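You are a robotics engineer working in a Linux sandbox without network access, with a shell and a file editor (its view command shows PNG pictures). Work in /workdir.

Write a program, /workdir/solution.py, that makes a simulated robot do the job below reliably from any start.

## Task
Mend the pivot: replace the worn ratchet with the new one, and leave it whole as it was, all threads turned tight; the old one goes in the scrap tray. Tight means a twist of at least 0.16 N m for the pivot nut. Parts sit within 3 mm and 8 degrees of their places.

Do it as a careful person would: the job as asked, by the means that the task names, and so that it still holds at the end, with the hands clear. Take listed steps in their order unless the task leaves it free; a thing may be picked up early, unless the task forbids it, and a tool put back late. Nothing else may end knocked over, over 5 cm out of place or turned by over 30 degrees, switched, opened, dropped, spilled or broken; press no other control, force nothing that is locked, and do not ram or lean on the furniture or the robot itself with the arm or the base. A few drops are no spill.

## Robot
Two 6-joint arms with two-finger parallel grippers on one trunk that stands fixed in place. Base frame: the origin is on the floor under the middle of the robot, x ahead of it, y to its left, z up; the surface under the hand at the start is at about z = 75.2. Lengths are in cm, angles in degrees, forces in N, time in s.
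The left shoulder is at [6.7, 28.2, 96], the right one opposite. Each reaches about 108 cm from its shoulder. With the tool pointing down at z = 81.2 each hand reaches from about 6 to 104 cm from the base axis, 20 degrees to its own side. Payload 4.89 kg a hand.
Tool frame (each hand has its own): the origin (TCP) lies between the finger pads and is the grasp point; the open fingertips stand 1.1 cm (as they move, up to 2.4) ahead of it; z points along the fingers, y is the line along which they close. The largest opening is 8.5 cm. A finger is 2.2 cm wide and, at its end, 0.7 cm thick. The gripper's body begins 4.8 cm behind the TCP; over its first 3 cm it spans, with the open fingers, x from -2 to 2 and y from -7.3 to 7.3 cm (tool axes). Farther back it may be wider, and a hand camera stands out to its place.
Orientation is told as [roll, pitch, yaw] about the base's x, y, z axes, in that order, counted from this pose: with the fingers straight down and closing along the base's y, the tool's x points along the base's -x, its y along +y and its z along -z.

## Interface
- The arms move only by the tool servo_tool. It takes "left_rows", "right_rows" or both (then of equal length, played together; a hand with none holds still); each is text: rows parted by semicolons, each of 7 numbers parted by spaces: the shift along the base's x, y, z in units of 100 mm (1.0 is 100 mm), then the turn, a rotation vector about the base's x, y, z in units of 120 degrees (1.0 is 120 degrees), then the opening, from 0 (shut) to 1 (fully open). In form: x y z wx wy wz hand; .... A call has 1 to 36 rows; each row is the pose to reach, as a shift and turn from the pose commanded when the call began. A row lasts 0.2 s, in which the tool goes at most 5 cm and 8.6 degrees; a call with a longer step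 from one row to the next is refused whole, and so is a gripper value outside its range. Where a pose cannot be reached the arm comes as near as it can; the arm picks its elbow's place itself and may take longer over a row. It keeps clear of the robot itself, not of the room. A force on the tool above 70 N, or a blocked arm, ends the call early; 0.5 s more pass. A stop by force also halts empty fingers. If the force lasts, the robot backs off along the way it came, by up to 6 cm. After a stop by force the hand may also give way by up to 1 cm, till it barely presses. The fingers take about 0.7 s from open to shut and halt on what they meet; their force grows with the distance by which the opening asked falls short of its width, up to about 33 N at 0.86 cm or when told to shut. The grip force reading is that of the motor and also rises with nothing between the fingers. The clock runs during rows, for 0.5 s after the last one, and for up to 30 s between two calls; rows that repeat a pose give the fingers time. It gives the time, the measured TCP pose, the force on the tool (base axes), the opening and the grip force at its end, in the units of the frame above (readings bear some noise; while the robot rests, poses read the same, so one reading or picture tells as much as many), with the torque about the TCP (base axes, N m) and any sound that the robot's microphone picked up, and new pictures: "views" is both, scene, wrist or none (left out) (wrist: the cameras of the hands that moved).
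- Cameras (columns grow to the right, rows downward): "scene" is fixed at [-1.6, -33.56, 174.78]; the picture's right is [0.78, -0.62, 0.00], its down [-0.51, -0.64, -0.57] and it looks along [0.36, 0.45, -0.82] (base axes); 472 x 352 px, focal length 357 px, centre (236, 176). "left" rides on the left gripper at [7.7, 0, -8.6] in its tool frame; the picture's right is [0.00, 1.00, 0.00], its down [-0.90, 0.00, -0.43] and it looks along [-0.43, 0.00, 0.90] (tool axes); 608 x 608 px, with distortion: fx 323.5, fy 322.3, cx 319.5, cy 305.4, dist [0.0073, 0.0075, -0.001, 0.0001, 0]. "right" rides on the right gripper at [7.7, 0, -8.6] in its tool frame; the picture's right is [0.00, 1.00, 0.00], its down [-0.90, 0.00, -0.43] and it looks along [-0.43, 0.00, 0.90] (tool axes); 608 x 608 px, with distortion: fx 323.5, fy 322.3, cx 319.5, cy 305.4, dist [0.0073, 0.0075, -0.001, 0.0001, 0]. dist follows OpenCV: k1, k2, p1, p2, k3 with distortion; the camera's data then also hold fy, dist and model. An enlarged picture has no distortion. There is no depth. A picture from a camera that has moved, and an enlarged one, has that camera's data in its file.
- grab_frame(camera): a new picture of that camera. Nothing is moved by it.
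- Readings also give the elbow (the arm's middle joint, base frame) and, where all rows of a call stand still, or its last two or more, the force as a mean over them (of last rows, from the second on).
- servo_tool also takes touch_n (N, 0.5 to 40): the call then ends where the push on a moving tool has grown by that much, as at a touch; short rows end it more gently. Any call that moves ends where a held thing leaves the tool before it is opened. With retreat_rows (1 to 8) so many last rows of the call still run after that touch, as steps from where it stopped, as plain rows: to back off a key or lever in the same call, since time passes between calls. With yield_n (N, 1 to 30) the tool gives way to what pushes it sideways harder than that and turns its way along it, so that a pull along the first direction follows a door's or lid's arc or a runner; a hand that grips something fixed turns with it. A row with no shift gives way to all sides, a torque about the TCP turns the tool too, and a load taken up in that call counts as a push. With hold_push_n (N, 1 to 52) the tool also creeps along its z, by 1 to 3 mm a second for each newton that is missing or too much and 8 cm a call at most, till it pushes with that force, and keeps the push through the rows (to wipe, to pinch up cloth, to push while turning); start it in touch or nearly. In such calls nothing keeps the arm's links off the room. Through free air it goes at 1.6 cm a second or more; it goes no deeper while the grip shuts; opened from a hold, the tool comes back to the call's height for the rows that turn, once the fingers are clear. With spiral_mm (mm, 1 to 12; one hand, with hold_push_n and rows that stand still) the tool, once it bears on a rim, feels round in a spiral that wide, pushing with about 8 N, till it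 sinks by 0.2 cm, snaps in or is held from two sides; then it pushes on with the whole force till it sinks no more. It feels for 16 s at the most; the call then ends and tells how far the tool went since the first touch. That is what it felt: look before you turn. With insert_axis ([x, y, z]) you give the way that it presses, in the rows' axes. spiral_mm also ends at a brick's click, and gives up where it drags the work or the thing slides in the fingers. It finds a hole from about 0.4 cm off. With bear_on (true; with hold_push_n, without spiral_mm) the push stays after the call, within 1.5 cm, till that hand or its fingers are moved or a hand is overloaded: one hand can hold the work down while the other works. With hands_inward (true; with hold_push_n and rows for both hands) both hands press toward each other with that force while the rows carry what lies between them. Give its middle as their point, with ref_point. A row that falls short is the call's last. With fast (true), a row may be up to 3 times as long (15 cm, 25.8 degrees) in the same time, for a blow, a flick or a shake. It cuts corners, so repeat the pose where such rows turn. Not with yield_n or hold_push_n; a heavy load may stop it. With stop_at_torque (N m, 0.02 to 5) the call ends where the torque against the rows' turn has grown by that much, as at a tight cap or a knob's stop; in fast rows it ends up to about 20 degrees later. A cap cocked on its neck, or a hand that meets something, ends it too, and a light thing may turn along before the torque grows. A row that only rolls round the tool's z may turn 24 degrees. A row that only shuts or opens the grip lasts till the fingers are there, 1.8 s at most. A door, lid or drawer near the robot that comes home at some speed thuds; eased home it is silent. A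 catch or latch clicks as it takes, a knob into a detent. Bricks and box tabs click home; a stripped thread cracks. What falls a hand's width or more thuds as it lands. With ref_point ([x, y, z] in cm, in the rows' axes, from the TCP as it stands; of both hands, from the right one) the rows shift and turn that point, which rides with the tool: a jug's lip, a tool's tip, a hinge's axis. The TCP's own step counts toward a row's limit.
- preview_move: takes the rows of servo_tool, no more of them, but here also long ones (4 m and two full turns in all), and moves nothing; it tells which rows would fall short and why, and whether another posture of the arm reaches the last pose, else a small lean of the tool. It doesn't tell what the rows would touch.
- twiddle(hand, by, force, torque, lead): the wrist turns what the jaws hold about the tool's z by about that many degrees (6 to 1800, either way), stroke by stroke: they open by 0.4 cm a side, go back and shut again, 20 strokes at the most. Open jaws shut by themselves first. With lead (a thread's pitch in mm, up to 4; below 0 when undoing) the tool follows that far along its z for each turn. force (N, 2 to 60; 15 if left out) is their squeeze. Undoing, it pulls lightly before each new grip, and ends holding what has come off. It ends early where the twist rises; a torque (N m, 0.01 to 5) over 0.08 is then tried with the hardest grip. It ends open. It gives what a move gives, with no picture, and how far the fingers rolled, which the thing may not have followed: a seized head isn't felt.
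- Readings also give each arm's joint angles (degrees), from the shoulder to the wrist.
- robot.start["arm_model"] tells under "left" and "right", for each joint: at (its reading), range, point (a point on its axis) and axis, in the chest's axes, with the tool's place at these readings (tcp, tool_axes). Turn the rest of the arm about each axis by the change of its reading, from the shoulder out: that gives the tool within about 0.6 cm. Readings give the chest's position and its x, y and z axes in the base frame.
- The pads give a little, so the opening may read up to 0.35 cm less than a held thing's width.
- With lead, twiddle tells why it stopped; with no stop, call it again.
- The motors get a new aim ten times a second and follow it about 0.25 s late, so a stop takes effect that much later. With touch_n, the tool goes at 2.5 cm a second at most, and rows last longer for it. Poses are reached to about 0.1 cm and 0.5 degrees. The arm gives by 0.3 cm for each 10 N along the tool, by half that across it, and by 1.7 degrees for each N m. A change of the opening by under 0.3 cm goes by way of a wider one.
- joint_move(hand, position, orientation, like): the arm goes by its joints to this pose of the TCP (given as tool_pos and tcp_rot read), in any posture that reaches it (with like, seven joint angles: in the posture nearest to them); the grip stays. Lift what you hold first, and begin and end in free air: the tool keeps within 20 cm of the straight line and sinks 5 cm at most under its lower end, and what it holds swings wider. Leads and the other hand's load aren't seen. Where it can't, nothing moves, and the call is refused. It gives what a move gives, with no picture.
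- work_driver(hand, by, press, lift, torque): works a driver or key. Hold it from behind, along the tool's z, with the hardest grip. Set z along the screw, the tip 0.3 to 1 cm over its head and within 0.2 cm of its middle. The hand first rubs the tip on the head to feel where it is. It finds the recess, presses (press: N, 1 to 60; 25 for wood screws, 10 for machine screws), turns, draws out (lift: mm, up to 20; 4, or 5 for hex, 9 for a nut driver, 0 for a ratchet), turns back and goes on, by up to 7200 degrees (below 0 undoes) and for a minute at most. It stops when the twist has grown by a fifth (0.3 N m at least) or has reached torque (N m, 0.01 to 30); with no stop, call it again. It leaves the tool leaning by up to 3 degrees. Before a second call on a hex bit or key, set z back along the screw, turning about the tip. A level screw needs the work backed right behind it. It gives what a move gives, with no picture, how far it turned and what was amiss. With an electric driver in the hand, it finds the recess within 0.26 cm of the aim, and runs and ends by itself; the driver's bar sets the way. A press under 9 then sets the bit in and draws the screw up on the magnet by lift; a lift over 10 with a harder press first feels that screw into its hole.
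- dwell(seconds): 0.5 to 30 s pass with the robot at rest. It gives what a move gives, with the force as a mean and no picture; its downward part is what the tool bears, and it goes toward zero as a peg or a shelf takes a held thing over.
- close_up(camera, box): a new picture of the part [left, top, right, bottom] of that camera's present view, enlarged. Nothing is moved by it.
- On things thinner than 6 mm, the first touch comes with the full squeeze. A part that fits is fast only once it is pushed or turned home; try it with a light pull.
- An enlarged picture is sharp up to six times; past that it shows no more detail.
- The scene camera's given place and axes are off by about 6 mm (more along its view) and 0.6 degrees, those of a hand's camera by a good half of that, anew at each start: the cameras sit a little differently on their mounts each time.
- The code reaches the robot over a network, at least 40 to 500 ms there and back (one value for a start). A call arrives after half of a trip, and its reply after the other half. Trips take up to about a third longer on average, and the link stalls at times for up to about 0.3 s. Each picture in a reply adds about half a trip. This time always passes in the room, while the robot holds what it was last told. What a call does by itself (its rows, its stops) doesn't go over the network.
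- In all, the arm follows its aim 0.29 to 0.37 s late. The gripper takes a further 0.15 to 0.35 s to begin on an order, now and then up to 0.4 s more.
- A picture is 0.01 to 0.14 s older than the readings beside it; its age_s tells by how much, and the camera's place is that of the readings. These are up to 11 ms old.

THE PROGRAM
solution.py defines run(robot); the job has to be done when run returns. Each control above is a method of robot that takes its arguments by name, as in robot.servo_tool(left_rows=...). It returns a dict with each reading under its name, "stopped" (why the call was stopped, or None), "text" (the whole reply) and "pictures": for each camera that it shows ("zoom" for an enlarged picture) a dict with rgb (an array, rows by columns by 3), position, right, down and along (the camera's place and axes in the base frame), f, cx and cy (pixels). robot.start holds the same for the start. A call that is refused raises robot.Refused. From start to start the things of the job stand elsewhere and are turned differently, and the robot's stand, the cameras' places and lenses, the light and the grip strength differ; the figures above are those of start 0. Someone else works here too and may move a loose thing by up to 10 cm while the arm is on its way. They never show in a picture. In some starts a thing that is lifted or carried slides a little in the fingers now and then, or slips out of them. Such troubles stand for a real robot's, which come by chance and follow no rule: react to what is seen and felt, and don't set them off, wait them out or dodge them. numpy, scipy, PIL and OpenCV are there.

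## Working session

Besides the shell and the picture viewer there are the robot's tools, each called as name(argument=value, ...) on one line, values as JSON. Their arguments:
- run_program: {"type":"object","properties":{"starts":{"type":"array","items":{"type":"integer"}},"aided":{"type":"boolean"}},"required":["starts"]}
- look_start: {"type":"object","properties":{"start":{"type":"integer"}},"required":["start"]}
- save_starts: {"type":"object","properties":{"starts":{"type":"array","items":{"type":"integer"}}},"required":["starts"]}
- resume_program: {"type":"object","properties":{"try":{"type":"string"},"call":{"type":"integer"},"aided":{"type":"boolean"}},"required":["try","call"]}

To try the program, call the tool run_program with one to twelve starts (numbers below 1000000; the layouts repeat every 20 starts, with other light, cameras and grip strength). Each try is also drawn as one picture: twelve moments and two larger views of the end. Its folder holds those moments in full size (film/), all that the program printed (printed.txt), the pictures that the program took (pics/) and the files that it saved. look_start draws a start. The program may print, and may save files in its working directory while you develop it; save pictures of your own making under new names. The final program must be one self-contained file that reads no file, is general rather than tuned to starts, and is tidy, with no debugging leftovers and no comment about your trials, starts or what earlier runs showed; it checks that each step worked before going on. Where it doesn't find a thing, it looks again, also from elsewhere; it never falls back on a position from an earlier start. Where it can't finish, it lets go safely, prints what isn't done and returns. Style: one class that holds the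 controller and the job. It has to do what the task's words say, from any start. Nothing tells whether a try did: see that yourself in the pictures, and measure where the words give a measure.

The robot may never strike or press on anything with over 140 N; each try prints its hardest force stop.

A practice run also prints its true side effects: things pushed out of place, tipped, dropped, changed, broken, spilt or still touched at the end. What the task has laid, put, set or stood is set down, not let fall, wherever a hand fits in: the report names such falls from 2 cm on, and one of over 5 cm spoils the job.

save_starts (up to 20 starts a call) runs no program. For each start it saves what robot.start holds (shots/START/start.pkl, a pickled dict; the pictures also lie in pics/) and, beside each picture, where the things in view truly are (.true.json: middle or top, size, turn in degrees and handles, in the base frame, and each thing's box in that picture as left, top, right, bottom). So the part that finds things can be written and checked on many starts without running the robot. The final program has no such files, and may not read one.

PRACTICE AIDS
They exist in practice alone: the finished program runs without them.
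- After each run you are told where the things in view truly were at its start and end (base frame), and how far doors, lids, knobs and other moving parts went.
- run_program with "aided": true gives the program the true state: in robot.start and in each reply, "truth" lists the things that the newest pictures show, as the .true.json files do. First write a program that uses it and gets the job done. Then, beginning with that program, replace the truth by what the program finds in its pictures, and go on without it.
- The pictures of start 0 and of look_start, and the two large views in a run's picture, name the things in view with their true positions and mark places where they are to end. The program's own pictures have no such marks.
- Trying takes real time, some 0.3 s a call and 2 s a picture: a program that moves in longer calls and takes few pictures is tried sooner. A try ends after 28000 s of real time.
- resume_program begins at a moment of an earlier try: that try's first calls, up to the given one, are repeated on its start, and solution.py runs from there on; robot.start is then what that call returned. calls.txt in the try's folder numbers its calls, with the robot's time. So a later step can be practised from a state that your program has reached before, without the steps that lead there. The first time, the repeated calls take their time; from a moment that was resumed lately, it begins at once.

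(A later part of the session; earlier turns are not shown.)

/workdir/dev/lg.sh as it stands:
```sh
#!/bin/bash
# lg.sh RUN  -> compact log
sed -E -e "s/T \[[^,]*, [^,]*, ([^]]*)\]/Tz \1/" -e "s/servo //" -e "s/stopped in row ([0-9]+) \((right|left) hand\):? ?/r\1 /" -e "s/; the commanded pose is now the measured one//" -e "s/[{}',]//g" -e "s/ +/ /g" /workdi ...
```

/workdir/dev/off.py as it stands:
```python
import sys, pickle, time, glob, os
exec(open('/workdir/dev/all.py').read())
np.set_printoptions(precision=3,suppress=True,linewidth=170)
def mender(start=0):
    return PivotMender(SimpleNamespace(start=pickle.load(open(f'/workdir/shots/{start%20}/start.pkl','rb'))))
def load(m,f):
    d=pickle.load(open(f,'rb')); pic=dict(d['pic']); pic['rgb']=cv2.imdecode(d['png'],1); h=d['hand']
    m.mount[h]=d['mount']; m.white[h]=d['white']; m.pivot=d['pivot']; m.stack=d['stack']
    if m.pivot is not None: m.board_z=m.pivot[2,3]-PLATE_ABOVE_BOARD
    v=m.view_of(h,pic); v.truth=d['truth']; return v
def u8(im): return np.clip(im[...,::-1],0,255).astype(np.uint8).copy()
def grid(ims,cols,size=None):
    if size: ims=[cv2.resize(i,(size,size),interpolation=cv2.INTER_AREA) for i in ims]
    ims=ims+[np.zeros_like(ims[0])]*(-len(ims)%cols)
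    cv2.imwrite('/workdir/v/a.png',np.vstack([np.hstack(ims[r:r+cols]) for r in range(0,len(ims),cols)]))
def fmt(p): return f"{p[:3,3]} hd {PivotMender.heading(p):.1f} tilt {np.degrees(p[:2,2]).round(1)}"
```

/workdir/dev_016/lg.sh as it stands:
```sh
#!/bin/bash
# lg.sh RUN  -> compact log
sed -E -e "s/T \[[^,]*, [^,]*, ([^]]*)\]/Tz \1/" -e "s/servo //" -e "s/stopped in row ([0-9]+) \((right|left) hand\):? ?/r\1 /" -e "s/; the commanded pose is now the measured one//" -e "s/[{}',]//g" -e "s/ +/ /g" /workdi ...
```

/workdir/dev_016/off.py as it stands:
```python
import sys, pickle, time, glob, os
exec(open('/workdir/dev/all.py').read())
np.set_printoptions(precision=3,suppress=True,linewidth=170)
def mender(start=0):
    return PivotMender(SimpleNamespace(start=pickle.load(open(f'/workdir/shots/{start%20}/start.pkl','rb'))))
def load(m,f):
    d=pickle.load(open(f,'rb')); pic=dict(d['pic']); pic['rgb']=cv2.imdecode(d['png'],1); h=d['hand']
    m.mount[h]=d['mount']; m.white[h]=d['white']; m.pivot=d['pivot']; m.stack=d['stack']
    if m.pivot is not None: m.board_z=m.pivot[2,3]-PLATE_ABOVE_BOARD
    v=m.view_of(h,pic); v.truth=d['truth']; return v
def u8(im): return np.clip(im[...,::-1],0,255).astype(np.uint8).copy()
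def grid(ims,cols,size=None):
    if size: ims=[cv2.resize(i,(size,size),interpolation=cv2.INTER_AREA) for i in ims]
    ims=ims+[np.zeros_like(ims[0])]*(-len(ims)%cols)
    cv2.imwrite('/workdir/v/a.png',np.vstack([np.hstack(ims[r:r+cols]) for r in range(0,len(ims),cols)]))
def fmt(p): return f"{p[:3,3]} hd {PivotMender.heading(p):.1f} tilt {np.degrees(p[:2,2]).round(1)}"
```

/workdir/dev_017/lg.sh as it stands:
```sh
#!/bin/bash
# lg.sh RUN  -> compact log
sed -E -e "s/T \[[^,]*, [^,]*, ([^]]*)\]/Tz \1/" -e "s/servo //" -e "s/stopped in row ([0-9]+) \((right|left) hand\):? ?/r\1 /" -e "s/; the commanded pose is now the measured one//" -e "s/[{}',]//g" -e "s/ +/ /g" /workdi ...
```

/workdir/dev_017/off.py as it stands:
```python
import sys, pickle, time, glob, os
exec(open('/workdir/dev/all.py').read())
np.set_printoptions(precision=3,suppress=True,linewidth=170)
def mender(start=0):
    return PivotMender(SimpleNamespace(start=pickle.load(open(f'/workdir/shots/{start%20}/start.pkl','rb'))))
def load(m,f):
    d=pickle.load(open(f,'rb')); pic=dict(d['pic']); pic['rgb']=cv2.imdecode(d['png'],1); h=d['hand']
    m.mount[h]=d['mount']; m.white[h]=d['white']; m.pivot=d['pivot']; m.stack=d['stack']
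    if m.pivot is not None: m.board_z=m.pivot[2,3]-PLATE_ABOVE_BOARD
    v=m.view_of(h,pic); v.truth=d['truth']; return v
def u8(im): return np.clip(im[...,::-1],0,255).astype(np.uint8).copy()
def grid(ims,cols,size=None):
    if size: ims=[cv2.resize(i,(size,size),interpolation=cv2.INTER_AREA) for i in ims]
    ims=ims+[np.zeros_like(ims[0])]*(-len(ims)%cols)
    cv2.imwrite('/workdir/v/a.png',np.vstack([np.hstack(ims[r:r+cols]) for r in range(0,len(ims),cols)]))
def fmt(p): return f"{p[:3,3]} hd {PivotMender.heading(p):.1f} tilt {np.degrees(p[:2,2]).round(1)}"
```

```bash
cd /workdir; dev/lg.sh 019_start4 230 | awk '/step 9/{f=1} f' | head -40; echo; dev/lg.sh 019_start6 230 | awk '/step 9/{f=1} f' | head -32
```

```text
===== step 9: put on the visor carrier
#196 t=486 r [47.96 9.04 112.15] [-0.2 -0.1 90.1] F [0.3 -0.4 -0.9] Tz 0.0 o 8.5 g 0.1 
 see v[197] stud and guide pin: match 0.79 support 0.79 [ 47.935 4.502 103.085] hd 90.1 tilt [0.9 1. ] 
#198 t=492 r [55.94 -49.47 111.89] [-0.2 -0.2 90.1] F [-0.3 -0.2 -0.1] Tz 0.01 o 5.24 g 0.1 
#199 t=494 r [55.85 -49.49 88.37] [-0.2 -0.1 90.1] F [0.2 0.9 0.8] Tz -0.01 o 5.24 g 0.0 
 see v[200] visor carrier: match 1.01 support 0.83 [ 55.936 -49.304 74.991] hd 90.2 tilt [0.1 0.3] (truth [55.9 -48.1 75.3] -90.0 0)
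#201 t=499 r [55.87 -49.35 80.39] [0.3 0.1 90.1] F [-0.2 0.2 0.8] Tz -0.02 o 5.24 g 0.1 touch_n: 8.0 
 see v[200 202] visor carrier: match 1.06 support 0.83 [ 55.944 -49.303 74.989] hd 90.2 tilt [0. 0.1] (truth [55.9 -48.1 75.3] -90.0 0)
#203 t=502 r [55.87 -49.36 78.92] [0.2 0.1 90.1] F [-0.1 -0.4 0.6] Tz 0.0 o 4.34 g 0.1 touch_n: 8.0 
#204 t=504 r [55.89 -49.39 77.29] [0.3 0.1 90.1] F [0.1 0.0 0.0] Tz 0.0 o 4.34 g 0.0 touch_n: 4.0 
#205 t=506 r [55.91 -49.39 77.34] [0.0 0.0 90.1] F [0.0 0.3 0.6] Tz -0.01 o 3.2 g 38.6 
#206 t=509 r [55.89 -49.41 79.13] [0.0 0.0 90.1] F [0.0 0.7 -0.6] Tz -0.03 o 3.2 g 38.7 touch_n: 8.0 
#207 t=515 r [48.03 4.46 110.35] [0.7 1.4 90.0] F [0.0 -1.8 0.6] Tz -0.02 o 3.2 g 38.9 
#208 t=516 r [48.0 4.49 110.33] [0.8 1.1 90.0] F [0.3 -2.8 0.6] Tz 0.0 o 3.2 g 38.3 
 see v[209] visor carrier: match 0.29 support 0.47 [ 47.976 4.051 107.915] hd 91.1 tilt [3.7 3.2] in tool [-0.477 0.038 -2.448] hd 1.1 tilt [ 2.1 -2.9] (truth [48.0 4.0 107.2] 88.0 110)
 see v[210] visor carrier: match 0.27 support 0.46 [ 47.992 4.195 107.741] hd 91.1 tilt [1.6 1.4] in tool [-0.331 0.007 -2.619] hd 1.2 tilt [ 0.4 -0.8] (truth [48.0 4.0 107.2] 88.0 110)
Trying again: the visor carrier does not show between the fingers.
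#211 t=519 r [47.95 4.62 111.78] [0.9 0.9 90.0] F [-0.1 0.5 -0.2] Tz 0.0 o 3.2 g 38.8 
 parking visor carrier [ 16.549 -55.584 -27.249] 90.0
#212 t=525 r [64.5 -51.23 86.38] [0.1 0.0 90.1] F [0.3 0.1 -0.4] Tz 0.0 o 3.2 g 39.0 
#213 t=527 r [64.4 -51.14 82.12] [0.1 0.0 90.0] F [-0.3 0.3 0.2] Tz -0.03 o 3.2 g 38.7 touch_n: 8.0 
#214 t=529 r [64.41 -51.14 80.94] [0.0 -0.1 90.1] F [0.6 0.9 1.8] Tz -0.05 o 3.2 g 38.8 touch_n: 4.0 STOP r5 touch 
Trying again: something lies where the visor carrier should go.
#215 t=532 r [64.36 -51.16 111.88] [0.1 0.0 90.0] F [-0.6 0.4 -0.7] Tz -0.02 o 3.2 g 38.5 
 parking visor carrier [ 16.549 -55.584 -27.249] 90.0
#216 t=545 r [64.47 -51.16 82.21] [0.1 0.0 90.1] F [-0.3 0.5 0.3] Tz 0.05 o 3.2 g 38.5 touch_n: 8.0 
#217 t=547 r [64.46 -51.15 80.91] [0.1 -0.1 90.1] F [1.1 -0.1 1.8] Tz 0.01 o 3.2 g 38.9 touch_n: 4.0 STOP r5 touch 
Trying again: something lies where the visor carrier should go.
#218 t=550 r [64.41 -51.2 111.82] [0.1 0.0 90.0] F [-0.3 -0.2 -0.2] Tz -0.03 o 3.2 g 38.5 
 parking visor carrier [ 16.549 -55.584 -27.249] 90.0
#219 t=563 r [64.53 -51.2 82.18] [-0.2 0.1 89.6] F [0.0 -0.2 -0.5] Tz 0.0 o 3.2 g 38.8 touch_n: 8.0 
#220 t=565 r [64.5 -51.18 80.88] [-0.3 0.1 89.6] F [-0.4 1.2 0.8] Tz -0.01 o 3.2 g 38.8 touch_n: 4.0 STOP r5 touch 
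Trying again: something lies where the visor carrier should go.
#221 t=568 r [64.4 -51.17 111.91] [-0.2 0.1 89.6] F [-0.6 -0.1 -0.5] Tz 0.01 o 3.2 g 38.6 
 parking visor carrier [ 16.549 -55.584 -27.249] 90.0
#222 t=581 r [64.39 -51.11 82.25] [-0.2 0.1 90.1] F [0.4 -0.1 0.4] Tz 0.02 o 3.2 g 38.7 touch_n: 8.0 
#223 t=583 r [64.4 -51.09 80.86] [-0.2 0.1 90.1] F [-0.6 1.2 0.3] Tz 0.03 o 3.2 g 39.1 touch_n: 4.0 STOP r5 touch 
Trying again: something lies where the visor carrier should go.
#224 t=586 r [64.4 -51.07 111.8] [0.2 -0.1 90.1] F [-0.2 -0.4 -0.1] Tz 0.01 o 3.2 g 38.1 
 parking visor carrier [ 16.549 -55.584 -27.249] 90.0

===== step 9: put on the visor carrier
#194 t=457 r [48.28 -6.03 112.22] [0.1 -0.1 89.6] F [0.1 0.9 0.3] Tz 0.0 o 8.53 g 0.1 
 see v[195] stud and guide pin: match 0.84 support 0.90 [ 47.816 -10.665 103.076] hd 89.6 tilt [1.3 1. ] 
#196 t=463 r [40.55 -63.28 111.99] [0.1 -0.3 89.6] F [0.7 -1.4 0.4] Tz -0.01 o 5.22 g 0.0 
#197 t=466 r [40.35 -63.18 88.32] [0.1 -0.3 90.1] F [0.4 -0.8 -0.4] Tz 0.05 o 5.22 g 0.0 
 see v[198] visor carrier: match 0.96 support 0.81 [ 40.536 -63.269 74.952] hd 88.5 tilt [-0.1 0.6] (truth [40.6 -62.0 75.3] -92.0 0)
#199 t=470 r [40.62 -63.29 80.29] [0.1 -0.2 90.1] F [0.2 0.2 0.7] Tz 0.0 o 5.22 g 0.0 touch_n: 8.0 
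 see v[198 200] visor carrier: match 0.99 support 0.81 [ 40.529 -63.302 75.042] hd 88.5 tilt [-0. 0.9] (truth [40.6 -62.0 75.3] -92.0 0)
#201 t=472 r [40.63 -63.3 79.0] [-0.3 0.1 90.1] F [0.0 0.5 -0.8] Tz 0.0 o 4.3 g 0.0 touch_n: 8.0 
#202 t=475 r [40.57 -63.33 77.48] [-0.3 0.1 90.1] F [0.3 0.5 -0.1] Tz 0.01 o 4.3 g 0.1 touch_n: 4.0 
#203 t=477 r [40.57 -63.33 77.49] [-0.3 0.1 90.1] F [-0.3 -1.1 -1.1] Tz -0.01 o 3.18 g 32.2 
#204 t=479 r [40.62 -63.23 79.16] [-0.3 0.1 90.1] F [1.0 0.4 -1.5] Tz -0.01 o 3.18 g 31.7 touch_n: 8.0 
#205 t=484 r [48.0 -10.37 110.44] [1.4 1.2 91.0] F [-0.3 -2.0 0.7] Tz 0.01 o 3.02 g 31.7 
#206 t=486 r [48.02 -10.37 110.45] [1.4 1.1 91.0] F [0.1 -1.3 1.0] Tz -0.01 o 3.02 g 31.9 
 see v[207] visor carrier: match 0.31 support 0.46 [ 47.846 -11.154 108.03 ] hd 72.5 tilt [1.2 0.1] in tool [-0.686 0.062 -2.449] hd -18.4 tilt [-1. 0.2] (truth [48.3 -11.1 107.1] 121.0 117)
#208 t=488 r [47.86 -9.87 109.73] [1.9 0.8 107.9] F [-1.6 -4.3 3.9] Tz -0.02 o 2.97 g 31.4 
#209 t=489 r [47.89 -9.89 109.7] [1.8 0.8 108.0] F [-0.8 -0.1 -0.3] Tz 0.02 o 2.97 g 32.7 touch_n: 3.0 STOP r4 touch 
#210 t=491 r [47.86 -9.89 109.68] [1.6 1.0 108.0] F [0.6 -1.1 0.0] Tz -0.01 o 2.97 g 32.0 touch_n: 5.0 STOP r4 touch 
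#211 t=492 r [47.76 -9.95 110.24] [1.9 0.6 108.0] F [0.2 0.1 -0.1] Tz -0.01 o 2.97 g 32.0 touch_n: 8.0 
#212 t=494 r [48.05 -6.11 112.18] [-0.2 -0.4 90.0] F [0.3 0.4 0.1] Tz 0.03 o 2.97 g 32.0 
#213 t=495 r [47.98 -6.02 112.24] [0.1 0.0 89.5] F [-0.3 -0.3 -0.2] Tz -0.01 o 2.97 g 31.9 
 see v[214] stud and guide pin: match 0.75 support 0.76 [ 47.84 -10.782 103.078] hd 89.5 tilt [1.3 1. ] 
#215 t=497 r [47.99 -9.82 110.26] [1.8 0.4 108.1] F [0.8 0.9 -0.1] Tz -0.03 o 2.97 g 31.8 
#216 t=498 r [47.99 -9.79 110.26] [1.8 0.4 108.0] F [0.5 0.3 0.1] Tz -0.01 o 2.97 g 31.8 
 see v[217] visor carrier: match 0.25 support 0.40 [ 48.108 -10.765 108.293] hd 94.8 tilt [3.6 3. ] in tool [-0.935 0.033 -1.995] hd -13.3 tilt [ 1.4 -2.6] (truth [48.7 -10.9 107.5] 134.0 145)
 see v[218] visor carrier: match 0.29 support 0.46 [ 48.155 -10.724 108.286] hd 93.8 tilt [-1.8 2.3] in tool [-0.911 -0.024 -1.999] hd -14.2 tilt [2.5 2.8] (truth [48.7 -10.9 107.5] 134.0 145)
Trying again: the visor carrier does not show between the fingers.
#219 t=501 r [47.84 -9.8 111.92] [1.8 0.4 108.1] F [-0.2 1.0 -0.3] Tz -0.01 o 2.97 g 31.8 
 parking visor carrier [ 13.553 -56.509 -27.251] 90.0
#220 t=506 r [61.58 -66.61 86.56] [-0.1 -0.4 90.1] F [0.3 -0.7 0.1] Tz -0.03 o 2.97 g 31.8 
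#221 t=509 r [61.59 -66.61 82.27] [-0.1 0.3 90.1] F [-0.2 -0.5 0.0] Tz -0.03 o 2.97 g 31.8 touch_n: 8.0 
#222 t=511 r [61.42 -66.57 79.65] [-0.1 0.3 90.1] F [-1.2 1.0 0.3] Tz 0.0 o 2.97 g 31.9 touch_n: 4.0 STOP r6 touch 
```

```bash
cd /workdir; dev/lg.sh 019_start2 200 | awk '/step 9/{f=1} f' | head -48; echo;  dev/lg.sh 019_start1 200 | grep -B6 -A22 "Trying again"
```

```text
===== step 9: put on the visor carrier
#194 t=424 r [47.79 -6.2 112.18] [0.5 0.0 90.1] F [-0.1 0.6 1.4] Tz 0.01 o 8.53 g 0.1 
 see v[195] stud and guide pin: match 0.77 support 0.79 [ 47.894 -10.563 103.091] hd 90.0 tilt [1. 1.] 
#196 t=428 r [46.96 -31.42 111.77] [0.3 0.2 -35.5] F [0.3 0.0 -0.1] Tz 0.01 o 5.26 g 0.0 
#197 t=438 r [46.81 -31.55 89.13] [0.2 -0.2 -35.4] F [-0.2 -0.3 -0.6] Tz -0.02 o 5.26 g 0.1 touch_n: 8.0 
 see v[198] visor carrier: match 0.88 support 0.91 [ 46.978 -31.682 75.799] hd -35.4 tilt [ 0.3 -0.1] (truth [47.9 -32.4 76.1] 145.0 180)
#199 t=442 r [46.87 -31.68 81.1] [0.2 -0.2 -35.4] F [0.1 0.5 -0.1] Tz -0.01 o 5.26 g 0.1 touch_n: 8.0 
 see v[198 200] visor carrier: match 0.99 support 0.88 [ 46.968 -31.667 75.842] hd -35.4 tilt [ 0.4 -0.3] (truth [47.9 -32.4 76.1] 145.0 180)
#201 t=444 r [46.93 -31.65 81.04] [0.1 -0.2 -35.4] F [-0.6 -0.5 0.2] Tz 0.0 o 4.31 g 0.2 touch_n: 8.0 STOP r2 touch 
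Trying again: a finger met something beside the visor carrier.
#202 t=447 r [46.77 -31.72 111.9] [-0.1 0.0 -35.4] F [0.8 -0.5 -0.4] Tz 0.01 o 4.31 g 0.1 
#203 t=451 r [53.87 -32.59 111.91] [-0.1 0.2 89.8] F [-0.3 -0.1 0.1] Tz 0.03 o 8.52 g 0.1 
 see v[205] visor carrier: match 0.87 support 0.77 [ 46.903 -31.613 75.795] hd -35.6 tilt [-1. 0.3] (truth [47.9 -32.4 76.1] 145.0 180)
 plan visor carrier [ -0.991 -21.051 -27.296] right -35.60657526863304 0.0
#206 t=462 r [47.75 -6.0 112.28] [-0.1 0.3 89.7] F [0.4 -0.2 0.0] Tz -0.02 o 8.52 g 0.0 
 see v[207] stud and guide pin: match 0.77 support 0.79 [ 47.915 -10.594 103.091] hd 90.1 tilt [1. 1.] 
#208 t=467 r [46.88 -31.57 111.84] [0.2 0.1 -35.5] F [-0.5 0.5 -0.5] Tz 0.01 o 5.25 g 0.0 
#209 t=477 r [46.73 -31.67 89.25] [0.1 0.1 -35.4] F [0.1 -0.4 0.2] Tz 0.0 o 5.25 g 0.0 touch_n: 8.0 
 see v[210] visor carrier: match 0.88 support 0.89 [ 46.961 -31.686 75.794] hd -35.3 tilt [-0.1 -0.1] (truth [47.9 -32.4 76.1] 145.0 180)
#211 t=481 r [46.92 -31.65 81.2] [0.1 0.1 -35.4] F [-1.0 0.2 -0.3] Tz 0.04 o 5.25 g 0.1 touch_n: 8.0 
 see v[210 212] visor carrier: match 0.95 support 0.86 [ 46.974 -31.687 75.756] hd -35.4 tilt [-0.2 -0. ] (truth [47.9 -32.4 76.1] 145.0 180)
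#213 t=482 r [46.93 -31.63 80.93] [-0.1 0.0 -35.9] F [0.8 0.3 -0.5] Tz 0.0 o 4.3 g 0.1 touch_n: 8.0 STOP r2 touch 
Trying again: a finger met something beside the visor carrier.
#214 t=485 r [46.87 -31.66 111.89] [0.0 -0.1 -35.9] F [0.6 -0.1 0.3] Tz -0.06 o 4.3 g 0.0 
#215 t=490 r [53.87 -32.61 112.0] [0.1 0.2 90.4] F [0.5 -0.9 -0.3] Tz -0.02 o 8.51 g 0.1 
 see v[217] visor carrier: match 0.89 support 0.78 [ 46.861 -31.59 75.765] hd -35.6 tilt [-0.7 0.5] (truth [47.9 -32.4 76.1] 145.0 180)
 plan visor carrier [ -1.054 -20.996 -27.327] right -35.563677157861264 0.0
#218 t=503 r [47.88 -5.96 112.27] [0.1 0.3 90.4] F [-0.4 0.4 -0.5] Tz -0.01 o 8.51 g 0.0 
 see v[219] stud and guide pin: match 0.77 support 0.77 [ 47.904 -10.579 103.091] hd 90.1 tilt [1. 1.] 
#220 t=508 r [46.84 -31.65 111.81] [-0.1 0.0 -35.6] F [0.1 -0.4 0.4] Tz 0.03 o 5.22 g 0.0 
#221 t=517 r [46.73 -31.53 89.07] [-0.2 0.0 -35.5] F [0.4 0.3 -0.7] Tz 0.0 o 5.22 g 0.1 touch_n: 8.0 
 see v[222] visor carrier: match 0.87 support 0.90 [ 46.961 -31.685 75.809] hd -35.3 tilt [ 0.2 -0. ] (truth [47.9 -32.4 76.1] 145.0 180)
#223 t=522 r [46.88 -31.62 81.26] [-0.2 0.0 -35.5] F [-0.4 0.9 0.6] Tz 0.01 o 5.22 g 0.1 touch_n: 8.0 
 see v[222 224] visor carrier: match 0.97 support 0.85 [ 46.955 -31.691 75.808] hd -35.3 tilt [ 0.2 -0. ] (truth [47.9 -32.4 76.1] 145.0 180)
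#225 t=523 r [46.87 -31.66 80.99] [-0.3 0.0 -35.5] F [-0.1 -0.2 0.1] Tz 0.03 o 4.32 g 0.0 touch_n: 8.0 STOP r2 touch 
Trying again: a finger met something beside the visor carrier.
#226 t=526 r [46.98 -31.79 111.83] [0.0 -0.3 -35.5] F [0.0 0.1 -0.6] Tz -0.02 o 4.32 g 0.1 
#227 t=531 r [53.79 -32.62 111.88] [0.4 0.0 90.0] F [0.1 -0.2 -0.4] Tz -0.01 o 8.51 g 0.1 
 see v[229] visor carrier: match 0.84 support 0.77 [ 46.903 -31.602 75.776] hd -35.5 tilt [-0.3 0.3] (truth [47.9 -32.4 76.1] 145.0 180)
 plan visor carrier [ -1.001 -21.023 -27.315] right -35.53619198595047 0.0
#230 t=543 r [47.95 -6.15 112.21] [0.1 0.0 89.8] F [-0.7 -0.4 0.3] Tz 0.03 o 8.51 g 0.1 
 see v[231] stud and guide pin: match 0.77 support 0.75 [ 47.898 -10.552 103.091] hd 90.0 tilt [1. 1.] 
#232 t=548 r [46.84 -31.54 111.87] [0.0 0.0 -35.5] F [-0.9 0.2 0.1] Tz -0.02 o 5.2 g 0.0 
#233 t=558 r [46.84 -31.59 89.09] [-0.1 0.0 -35.4] F [-0.2 0.2 -0.1] Tz 0.0 o 5.2 g 0.0 touch_n: 8.0 
 see v[234] visor carrier: match 0.88 support 0.90 [ 46.959 -31.687 75.82 ] hd -35.4 tilt [ 0.2 -0.1] (truth [47.9 -32.4 76.1] 145.0 180)
#235 t=562 r [46.94 -31.66 81.17] [-0.1 0.0 -35.4] F [-0.1 -0.2 0.6] Tz 0.01 o 5.2 g 0.0 touch_n: 8.0 
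 see v[234 236] visor carrier: match 0.97 support 0.84 [ 46.972 -31.708 75.751] hd -35.3 tilt [-0. 0.2] (truth [47.9 -32.4 76.1] 145.0 180)
#237 t=564 r [46.96 -31.67 81.02] [-0.3 0.0 -35.4] F [0.3 0.8 0.2] Tz -0.02 o 4.29 g 0.0 touch_n: 8.0 STOP r2 touch 

#77 t=188 r [47.88 -0.54 109.61] [0.9 -1.1 -168.3] F [0.2 0.1 -0.1] Tz -0.01 o 2.39 g 38.7 touch_n: 3.0 
#78 t=190 r [47.88 -0.54 109.61] [0.9 -1.1 -168.3] F [0.6 0.6 -0.6] Tz -0.01 o 2.39 g 38.9 
#79 t=191 r [47.93 -0.44 110.37] [0.9 -1.1 -168.3] F [0.2 0.2 -0.7] Tz 0.0 o 2.39 g 38.6 touch_n: 8.0 
 parking pivot nut [ 12.949 -47.481 -27.25 ] 90.0
#80 t=196 r [60.75 -48.28 86.79] [0.0 -0.4 90.1] F [-0.3 0.2 -0.5] Tz -0.01 o 2.39 g 39.2 
#81 t=199 r [60.75 -48.14 82.5] [0.0 -0.4 90.2] F [-1.0 0.2 0.3] Tz -0.02 o 0.01 g 29.3 touch_n: 8.0 STOP r5 the held thing left the tool 
Trying again: r5 the held thing left the tool.
#82 t=201 r [60.76 -48.14 82.5] [0.0 -0.4 90.2] F [0.0 -0.7 0.5] Tz 0.02 o 1.01 g 0.0 
#83 t=204 r [60.81 -47.98 111.94] [0.0 -0.3 90.2] F [0.0 0.6 -1.2] Tz 0.0 o 1.01 g 0.0 
#84 t=206 r [61.93 -56.64 112.04] [-0.1 0.1 90.2] F [0.2 -1.0 0.4] Tz 0.03 o 8.53 g 0.2 
 see v[86] pivot nut: match 0.95 support 0.73 [ 60.775 -48.019 74.68 ] hd -0.1 tilt [2.8 3. ] (truth [60.7 -48.2 75.5] 113.0 0)
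 plan pivot nut [ 12.823 -47.408 -28.412] right 90.25882533125878 0.0
== state086 real 513s stack [worn ratchet damper ring visor carrier pivot cover] held right: None left: None pivot [ 47.952 -0.611 103.092] hd 90.3 tilt [1.1 1.1]
===== step 3: take off the pivot cover
#87 t=212 r [55.77 -54.68 111.81] [-0.1 -0.2 0.0] F [-1.2 -0.7 0.4] Tz 0.0 o 8.53 g 0.1 
#89 t=217 r [47.96 0.78 111.84] [-0.2 0.3 90.2] F [0.1 -0.5 1.0] Tz -0.05 o 8.26 g 0.1 
 see v[90] pivot cover: match 0.74 support 0.87 [ 47.971 -0.61 105.094] hd 90.3 tilt [1.1 0.7] (truth [47.9 -0.6 105.4] -90.0 1)
#91 t=220 r [48.02 -0.61 108.83] [1.3 0.9 90.2] F [-0.7 0.8 0.3] Tz 0.01 o 6.31 g 0.0 touch_n: 8.0 
#92 t=223 r [47.94 -0.47 107.12] [1.3 0.9 90.3] F [-0.6 0.4 0.2] Tz -0.02 o 6.31 g 0.1 touch_n: 4.0 
#93 t=225 r [47.92 -0.48 107.16] [1.2 1.3 90.3] F [-0.9 -0.2 0.2] Tz 0.04 o 5.18 g 38.4 
#94 t=227 r [47.93 -0.46 109.73] [1.2 1.3 90.3] F [-1.1 0.3 -0.1] Tz -0.02 o 5.18 g 39.2 touch_n: 8.0 
 parking pivot cover [ -0.007 -52.067 -27.251] 90.0
#95 t=233 r [47.68 -52.66 86.21] [0.2 0.1 89.9] F [-0.4 -0.1 -0.1] Tz -0.01 o 5.18 g 38.5 
#96 t=235 r [47.76 -52.55 81.96] [-0.2 -0.1 89.9] F [0.0 0.8 -1.0] Tz -0.01 o 5.18 g 38.1 touch_n: 8.0 
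#97 t=238 r [47.83 -52.61 79.1] [-0.2 -0.1 89.9] F [-0.2 -0.2 -0.2] Tz 0.0 o 5.18 g 38.8 touch_n: 4.0 
#98 t=242 r [47.76 -52.62 77.1] [-0.2 -0.1 89.9] F [0.2 -0.1 0.5] Tz 0.02 o 5.18 g 38.9 touch_n: 3.0 STOP r16 touch 
#99 t=243 r [47.75 -52.62 77.1] [-0.2 -0.1 89.9] F [-0.1 0.7 -0.5] Tz -0.02 o 6.1 g 0.1 
#100 t=245 r [47.72 -52.58 81.11] [-0.2 0.0 89.9] F [0.8 0.6 -0.5] Tz 0.0 o 6.1 g 0.1 
 see v[101] pivot cover: match 0.87 support 0.88 [ 47.863 -52.698 75.014] hd 89.9 tilt [ 0.1 -0.1] (truth [47.8 -52.7 75.3] -90.0 0)
```

```bash
cd /workdir; dev/lg.sh 019_start3 200 | awk '/step 9/{f=1} f' | head -42; echo;  dev/lg.sh 019_start8 200 | grep -B8 -A14 "Trying again: stopped"
```

```text
===== step 9: put on the visor carrier
#201 t=507 r [43.16 3.74 112.18] [-0.2 0.1 89.4] F [-0.8 0.3 0.2] Tz 0.0 o 8.48 g 0.1 
 see v[202] stud and guide pin: match 0.74 support 0.77 [ 43.077 -0.658 103.079] hd 89.5 tilt [1.1 0.7] 
#203 t=513 r [35.83 -53.61 111.85] [0.0 -0.2 89.9] F [-0.1 -0.5 0.0] Tz -0.01 o 5.18 g 0.0 
#204 t=515 r [35.98 -53.56 88.52] [0.1 -0.3 90.0] F [-0.2 -0.4 0.1] Tz 0.03 o 5.18 g 0.0 
 see v[205] visor carrier: match 0.98 support 0.83 [ 35.931 -53.584 74.975] hd 91.2 tilt [0.3 0.3] (truth [35.8 -52.4 75.3] -89.0 0)
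#206 t=521 r [35.73 -53.62 80.38] [0.0 -0.2 90.0] F [-0.7 0.1 0.4] Tz 0.01 o 5.18 g 0.0 touch_n: 8.0 
 see v[205 207] visor carrier: match 0.97 support 0.84 [ 35.932 -53.608 75.045] hd 91.1 tilt [0.3 0.4] (truth [35.8 -52.4 75.3] -89.0 0)
#208 t=523 r [35.72 -53.57 78.9] [-0.3 0.2 90.0] F [-0.2 -0.8 0.4] Tz -0.01 o 4.3 g 0.1 touch_n: 8.0 
#209 t=526 r [35.78 -53.51 77.21] [-0.3 0.1 90.0] F [0.2 0.1 0.1] Tz -0.01 o 4.3 g 0.3 touch_n: 4.0 
#210 t=528 r [35.75 -53.53 77.34] [0.0 0.0 90.0] F [-1.6 0.1 3.3] Tz -0.02 o 3.2 g 29.4 
#211 t=530 r [35.81 -53.7 79.12] [0.0 -0.1 90.0] F [-0.1 0.3 -0.9] Tz 0.02 o 3.2 g 29.8 touch_n: 8.0 
#212 t=536 r [43.08 -0.46 110.17] [1.3 0.9 88.6] F [-0.9 -2.1 0.6] Tz 0.01 o 3.2 g 30.0 
#213 t=537 r [43.12 -0.48 110.16] [1.3 0.9 88.6] F [-1.2 -2.0 0.3] Tz 0.01 o 3.2 g 30.1 
 see v[214] visor carrier: match 0.34 support 0.52 [ 43.136 -0.92 107.626] hd 69.6 tilt [ 3.4 -0.9] in tool [-0.461 0.025 -2.592] hd -18.9 tilt [-1.5 -2.3] (truth [43.1 -1.2 107.1] 89.0 112)
#215 t=540 r [43.02 -0.12 109.74] [1.2 0.2 108.4] F [-0.2 0.0 1.2] Tz -0.01 o 3.2 g 29.9 
#216 t=541 r [43.02 -0.23 109.58] [1.2 0.3 108.4] F [0.9 -1.5 1.1] Tz -0.02 o 3.2 g 30.3 touch_n: 3.0 STOP r4 touch 
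#217 t=543 r [43.1 -0.28 109.52] [1.2 0.3 108.4] F [0.1 -1.3 1.5] Tz 0.04 o 3.2 g 29.4 touch_n: 5.0 STOP r5 touch 
#218 t=545 r [43.11 -0.2 110.44] [1.2 0.2 108.3] F [-0.5 0.7 -0.5] Tz -0.04 o 3.2 g 30.0 touch_n: 8.0 
#219 t=547 r [42.93 4.05 112.18] [0.3 0.0 89.6] F [1.3 0.4 0.6] Tz -0.01 o 3.2 g 29.5 
#220 t=548 r [43.04 3.94 112.22] [0.3 0.1 89.6] F [-0.2 0.8 -0.3] Tz 0.0 o 3.2 g 30.1 
 see v[221] stud and guide pin: match 0.56 support 0.56 [ 43.34 -0.525 103.073] hd 104.3 tilt [1.1 0.7] 
#222 t=551 r [43.06 -0.07 110.3] [1.5 0.1 122.9] F [-2.2 -2.3 0.8] Tz -0.07 o 3.2 g 29.9 
#223 t=552 r [43.09 -0.08 110.3] [1.4 0.0 122.9] F [-1.6 -2.5 0.7] Tz -0.07 o 3.2 g 29.7 
 see v[224] visor carrier: match 0.53 support 0.58 [ 43.209 -0.354 108. ] hd 98.0 tilt [8. 1.8] in tool [-0.322 0.076 -2.328] hd -24.9 tilt [-2.7 -6.4] (truth [43.7 -1.0 107.6] 125.0 138)
#225 t=555 r [43.21 -0.16 109.55] [1.5 -0.1 128.8] F [-1.6 -1.9 2.5] Tz -0.06 o 3.2 g 29.8 
#226 t=557 r [43.19 -0.25 109.09] [1.4 -0.2 128.8] F [-1.8 -0.8 -0.1] Tz -0.04 o 3.2 g 29.6 touch_n: 3.0 STOP r6 touch 
#227 t=563 r [43.15 -0.33 106.71] [1.5 -0.2 128.8] F [-2.3 -2.3 -1.0] Tz -0.13 o 3.2 g 29.8 touch_n: 5.0 STOP r23 touch 
 fitted visor carrier seat 1.3 [-0.077 0.068 1.347]
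#228 t=564 r [43.1 -0.24 106.7] [1.6 -0.2 129.2] F [-3.6 -2.6 -1.0] Tz 0.01 o 4.01 g 0.1 
#229 t=566 r [43.16 -0.18 110.07] [1.4 -0.2 129.3] F [0.2 0.2 -1.3] Tz -0.01 o 4.08 g 0.1 
#230 t=568 r [43.22 -0.25 111.66] [1.5 -0.2 129.3] F [-0.5 -0.2 0.3] Tz 0.0 o 6.28 g 0.0 heard: thud
#231 t=570 r [43.02 0.94 111.57] [-0.2 0.0 104.5] F [0.7 0.1 0.3] Tz 0.01 o 6.28 g 0.1 
 see v[232] visor carrier: match 0.26 support 0.26 [ 42.123 -0.458 104.507] hd 116.2 tilt [1.7 0.4] (truth [32.4 -21.1 76.1] -101.0 0)
Trying again: the visor carrier does not show on the stud.
#233 t=572 r [42.94 0.87 111.65] [-0.2 0.0 104.5] F [-0.3 -0.2 -0.8] Tz 0.01 o 6.28 g 0.1 
 see v[234] visor carrier: match 0.26 support 0.27 [ 42.115 -0.509 104.543] hd 116.0 tilt [1.2 0.5] (truth [32.4 -21.1 76.1] -101.0 0)
#235 t=576 r [23.3 -2.64 111.61] [-0.1 0.0 89.8] F [0.5 -0.2 0.4] Tz -0.01 o 8.51 g 0.2 
 see v[237] visor carrier: match 0.88 support 0.86 [ 32.269 -22.25 75.663] hd 79.6 tilt [-0.1 -0.3] (truth [32.4 -21.1 76.1] -101.0 0)
 plan visor carrier [-11.071 -21.725 -27.41 ] right 79.63900504563344 0.0
#238 t=590 r [41.92 3.95 112.25] [0.2 0.0 104.4] F [0.6 0.4 -0.1] Tz 0.01 o 8.51 g 0.1 
 see v[239] stud and guide pin: match 0.32 support 0.33 [ 42.205 0.434 103.084] hd 112.3 tilt [1.1 0.7] 
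```

```bash
cd /workdir; cat > /tmp/v.py <<'EOF'
exec(open('/workdir/dev/off.py').read())
m=mender(2)
ims=[]
for f in ('019_start2/v204.pkl','019_start2/v198.pkl','019_start2/v200.pkl','019_start3/v207.pkl'):
    v=load(m,'/workdir/runs/'+f); ims.append(u8(v.image))
grid(ims,2,600)
EOF
python3 /tmp/v.py; ls runs/019_start2/film | head -20; dev/lg.sh 019_start2 200 | grep -B8 -A8 "left the tool" | head -30
```

```text
00_0s.png
01_23s.png
02_48s.png
03_87s.png
04_116s.png
05_154s.png
06_194s.png
07_245s.png
08_308s.png
09_438s.png
10_548s.png
11_645s.png
#101 t=223 r [55.79 -64.71 111.85] [0.2 -0.1 0.1] F [0.4 0.2 0.7] Tz 0.0 o 8.54 g 0.1 
#103 t=228 r [47.86 -9.16 111.64] [-0.1 -0.1 90.3] F [0.2 0.5 0.4] Tz -0.02 o 6.26 g 0.1 
 see v[104] visor carrier: match 0.76 support 0.81 [ 47.859 -10.616 104.413] hd 89.9 tilt [0.9 0.9] (truth [47.8 -9.3 104.7] -90.0 1)
#105 t=230 r [47.81 -10.68 108.27] [1.2 0.7 90.3] F [-0.8 -0.2 -0.2] Tz 0.03 o 4.3 g 0.1 touch_n: 8.0 
#106 t=232 r [47.93 -10.57 106.69] [1.2 0.7 90.3] F [0.3 -0.5 -0.3] Tz 0.0 o 4.3 g 0.1 touch_n: 4.0 
#107 t=234 r [47.85 -10.53 106.7] [1.0 0.8 90.2] F [0.1 0.3 0.6] Tz -0.01 o 3.21 g 40.8 
#108 t=238 r [47.88 -10.53 110.1] [0.9 0.8 90.2] F [0.5 -0.3 0.9] Tz 0.02 o 3.21 g 41.1 touch_n: 8.0 
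 parking visor carrier [ -5.966 -53.101 -27.252] 90.0
#109 t=241 r [45.91 -28.34 94.02] [0.9 0.6 90.2] F [-0.7 0.8 1.4] Tz 0.03 o 0.0 g 32.0 STOP r8 the held thing left the tool heard: thud
Trying again: r8 the held thing left the tool.
#110 t=243 r [45.99 -28.26 94.03] [1.2 0.5 90.2] F [-0.3 0.0 0.6] Tz -0.01 o 0.99 g 0.0 
#111 t=245 r [45.98 -28.36 111.81] [1.1 0.5 90.2] F [0.4 1.2 -0.8] Tz 0.03 o 0.99 g 0.2 
#112 t=247 r [47.69 -8.89 111.67] [0.2 0.1 90.1] F [0.2 0.3 -0.4] Tz -0.06 o 6.24 g 0.1 
 see v[113] visor carrier: match 0.36 support 0.44 [ 47.873 -10.81 104.339] hd 79.1 tilt [0.6 0.2] (truth [47.9 -32.4 76.1] 145.0 180)
#114 t=250 r [53.69 -32.64 111.88] [0.2 -0.2 90.1] F [0.2 0.0 0.7] Tz 0.01 o 8.52 g 0.1 
 see v[116] visor carrier: match 0.88 support 0.77 [ 46.89 -31.578 75.777] hd -35.6 tilt [-0.1 0.2] (truth [47.9 -32.4 76.1] 145.0 180)
 plan visor carrier [ -0.947 -20.939 -27.316] right -35.580950806663196 0.0
== state116 real 584s stack [worn ratchet damper ring] held right: None left: None pivot [ 47.837 -10.639 103.093] hd 90.3 tilt [1. 1.]
```

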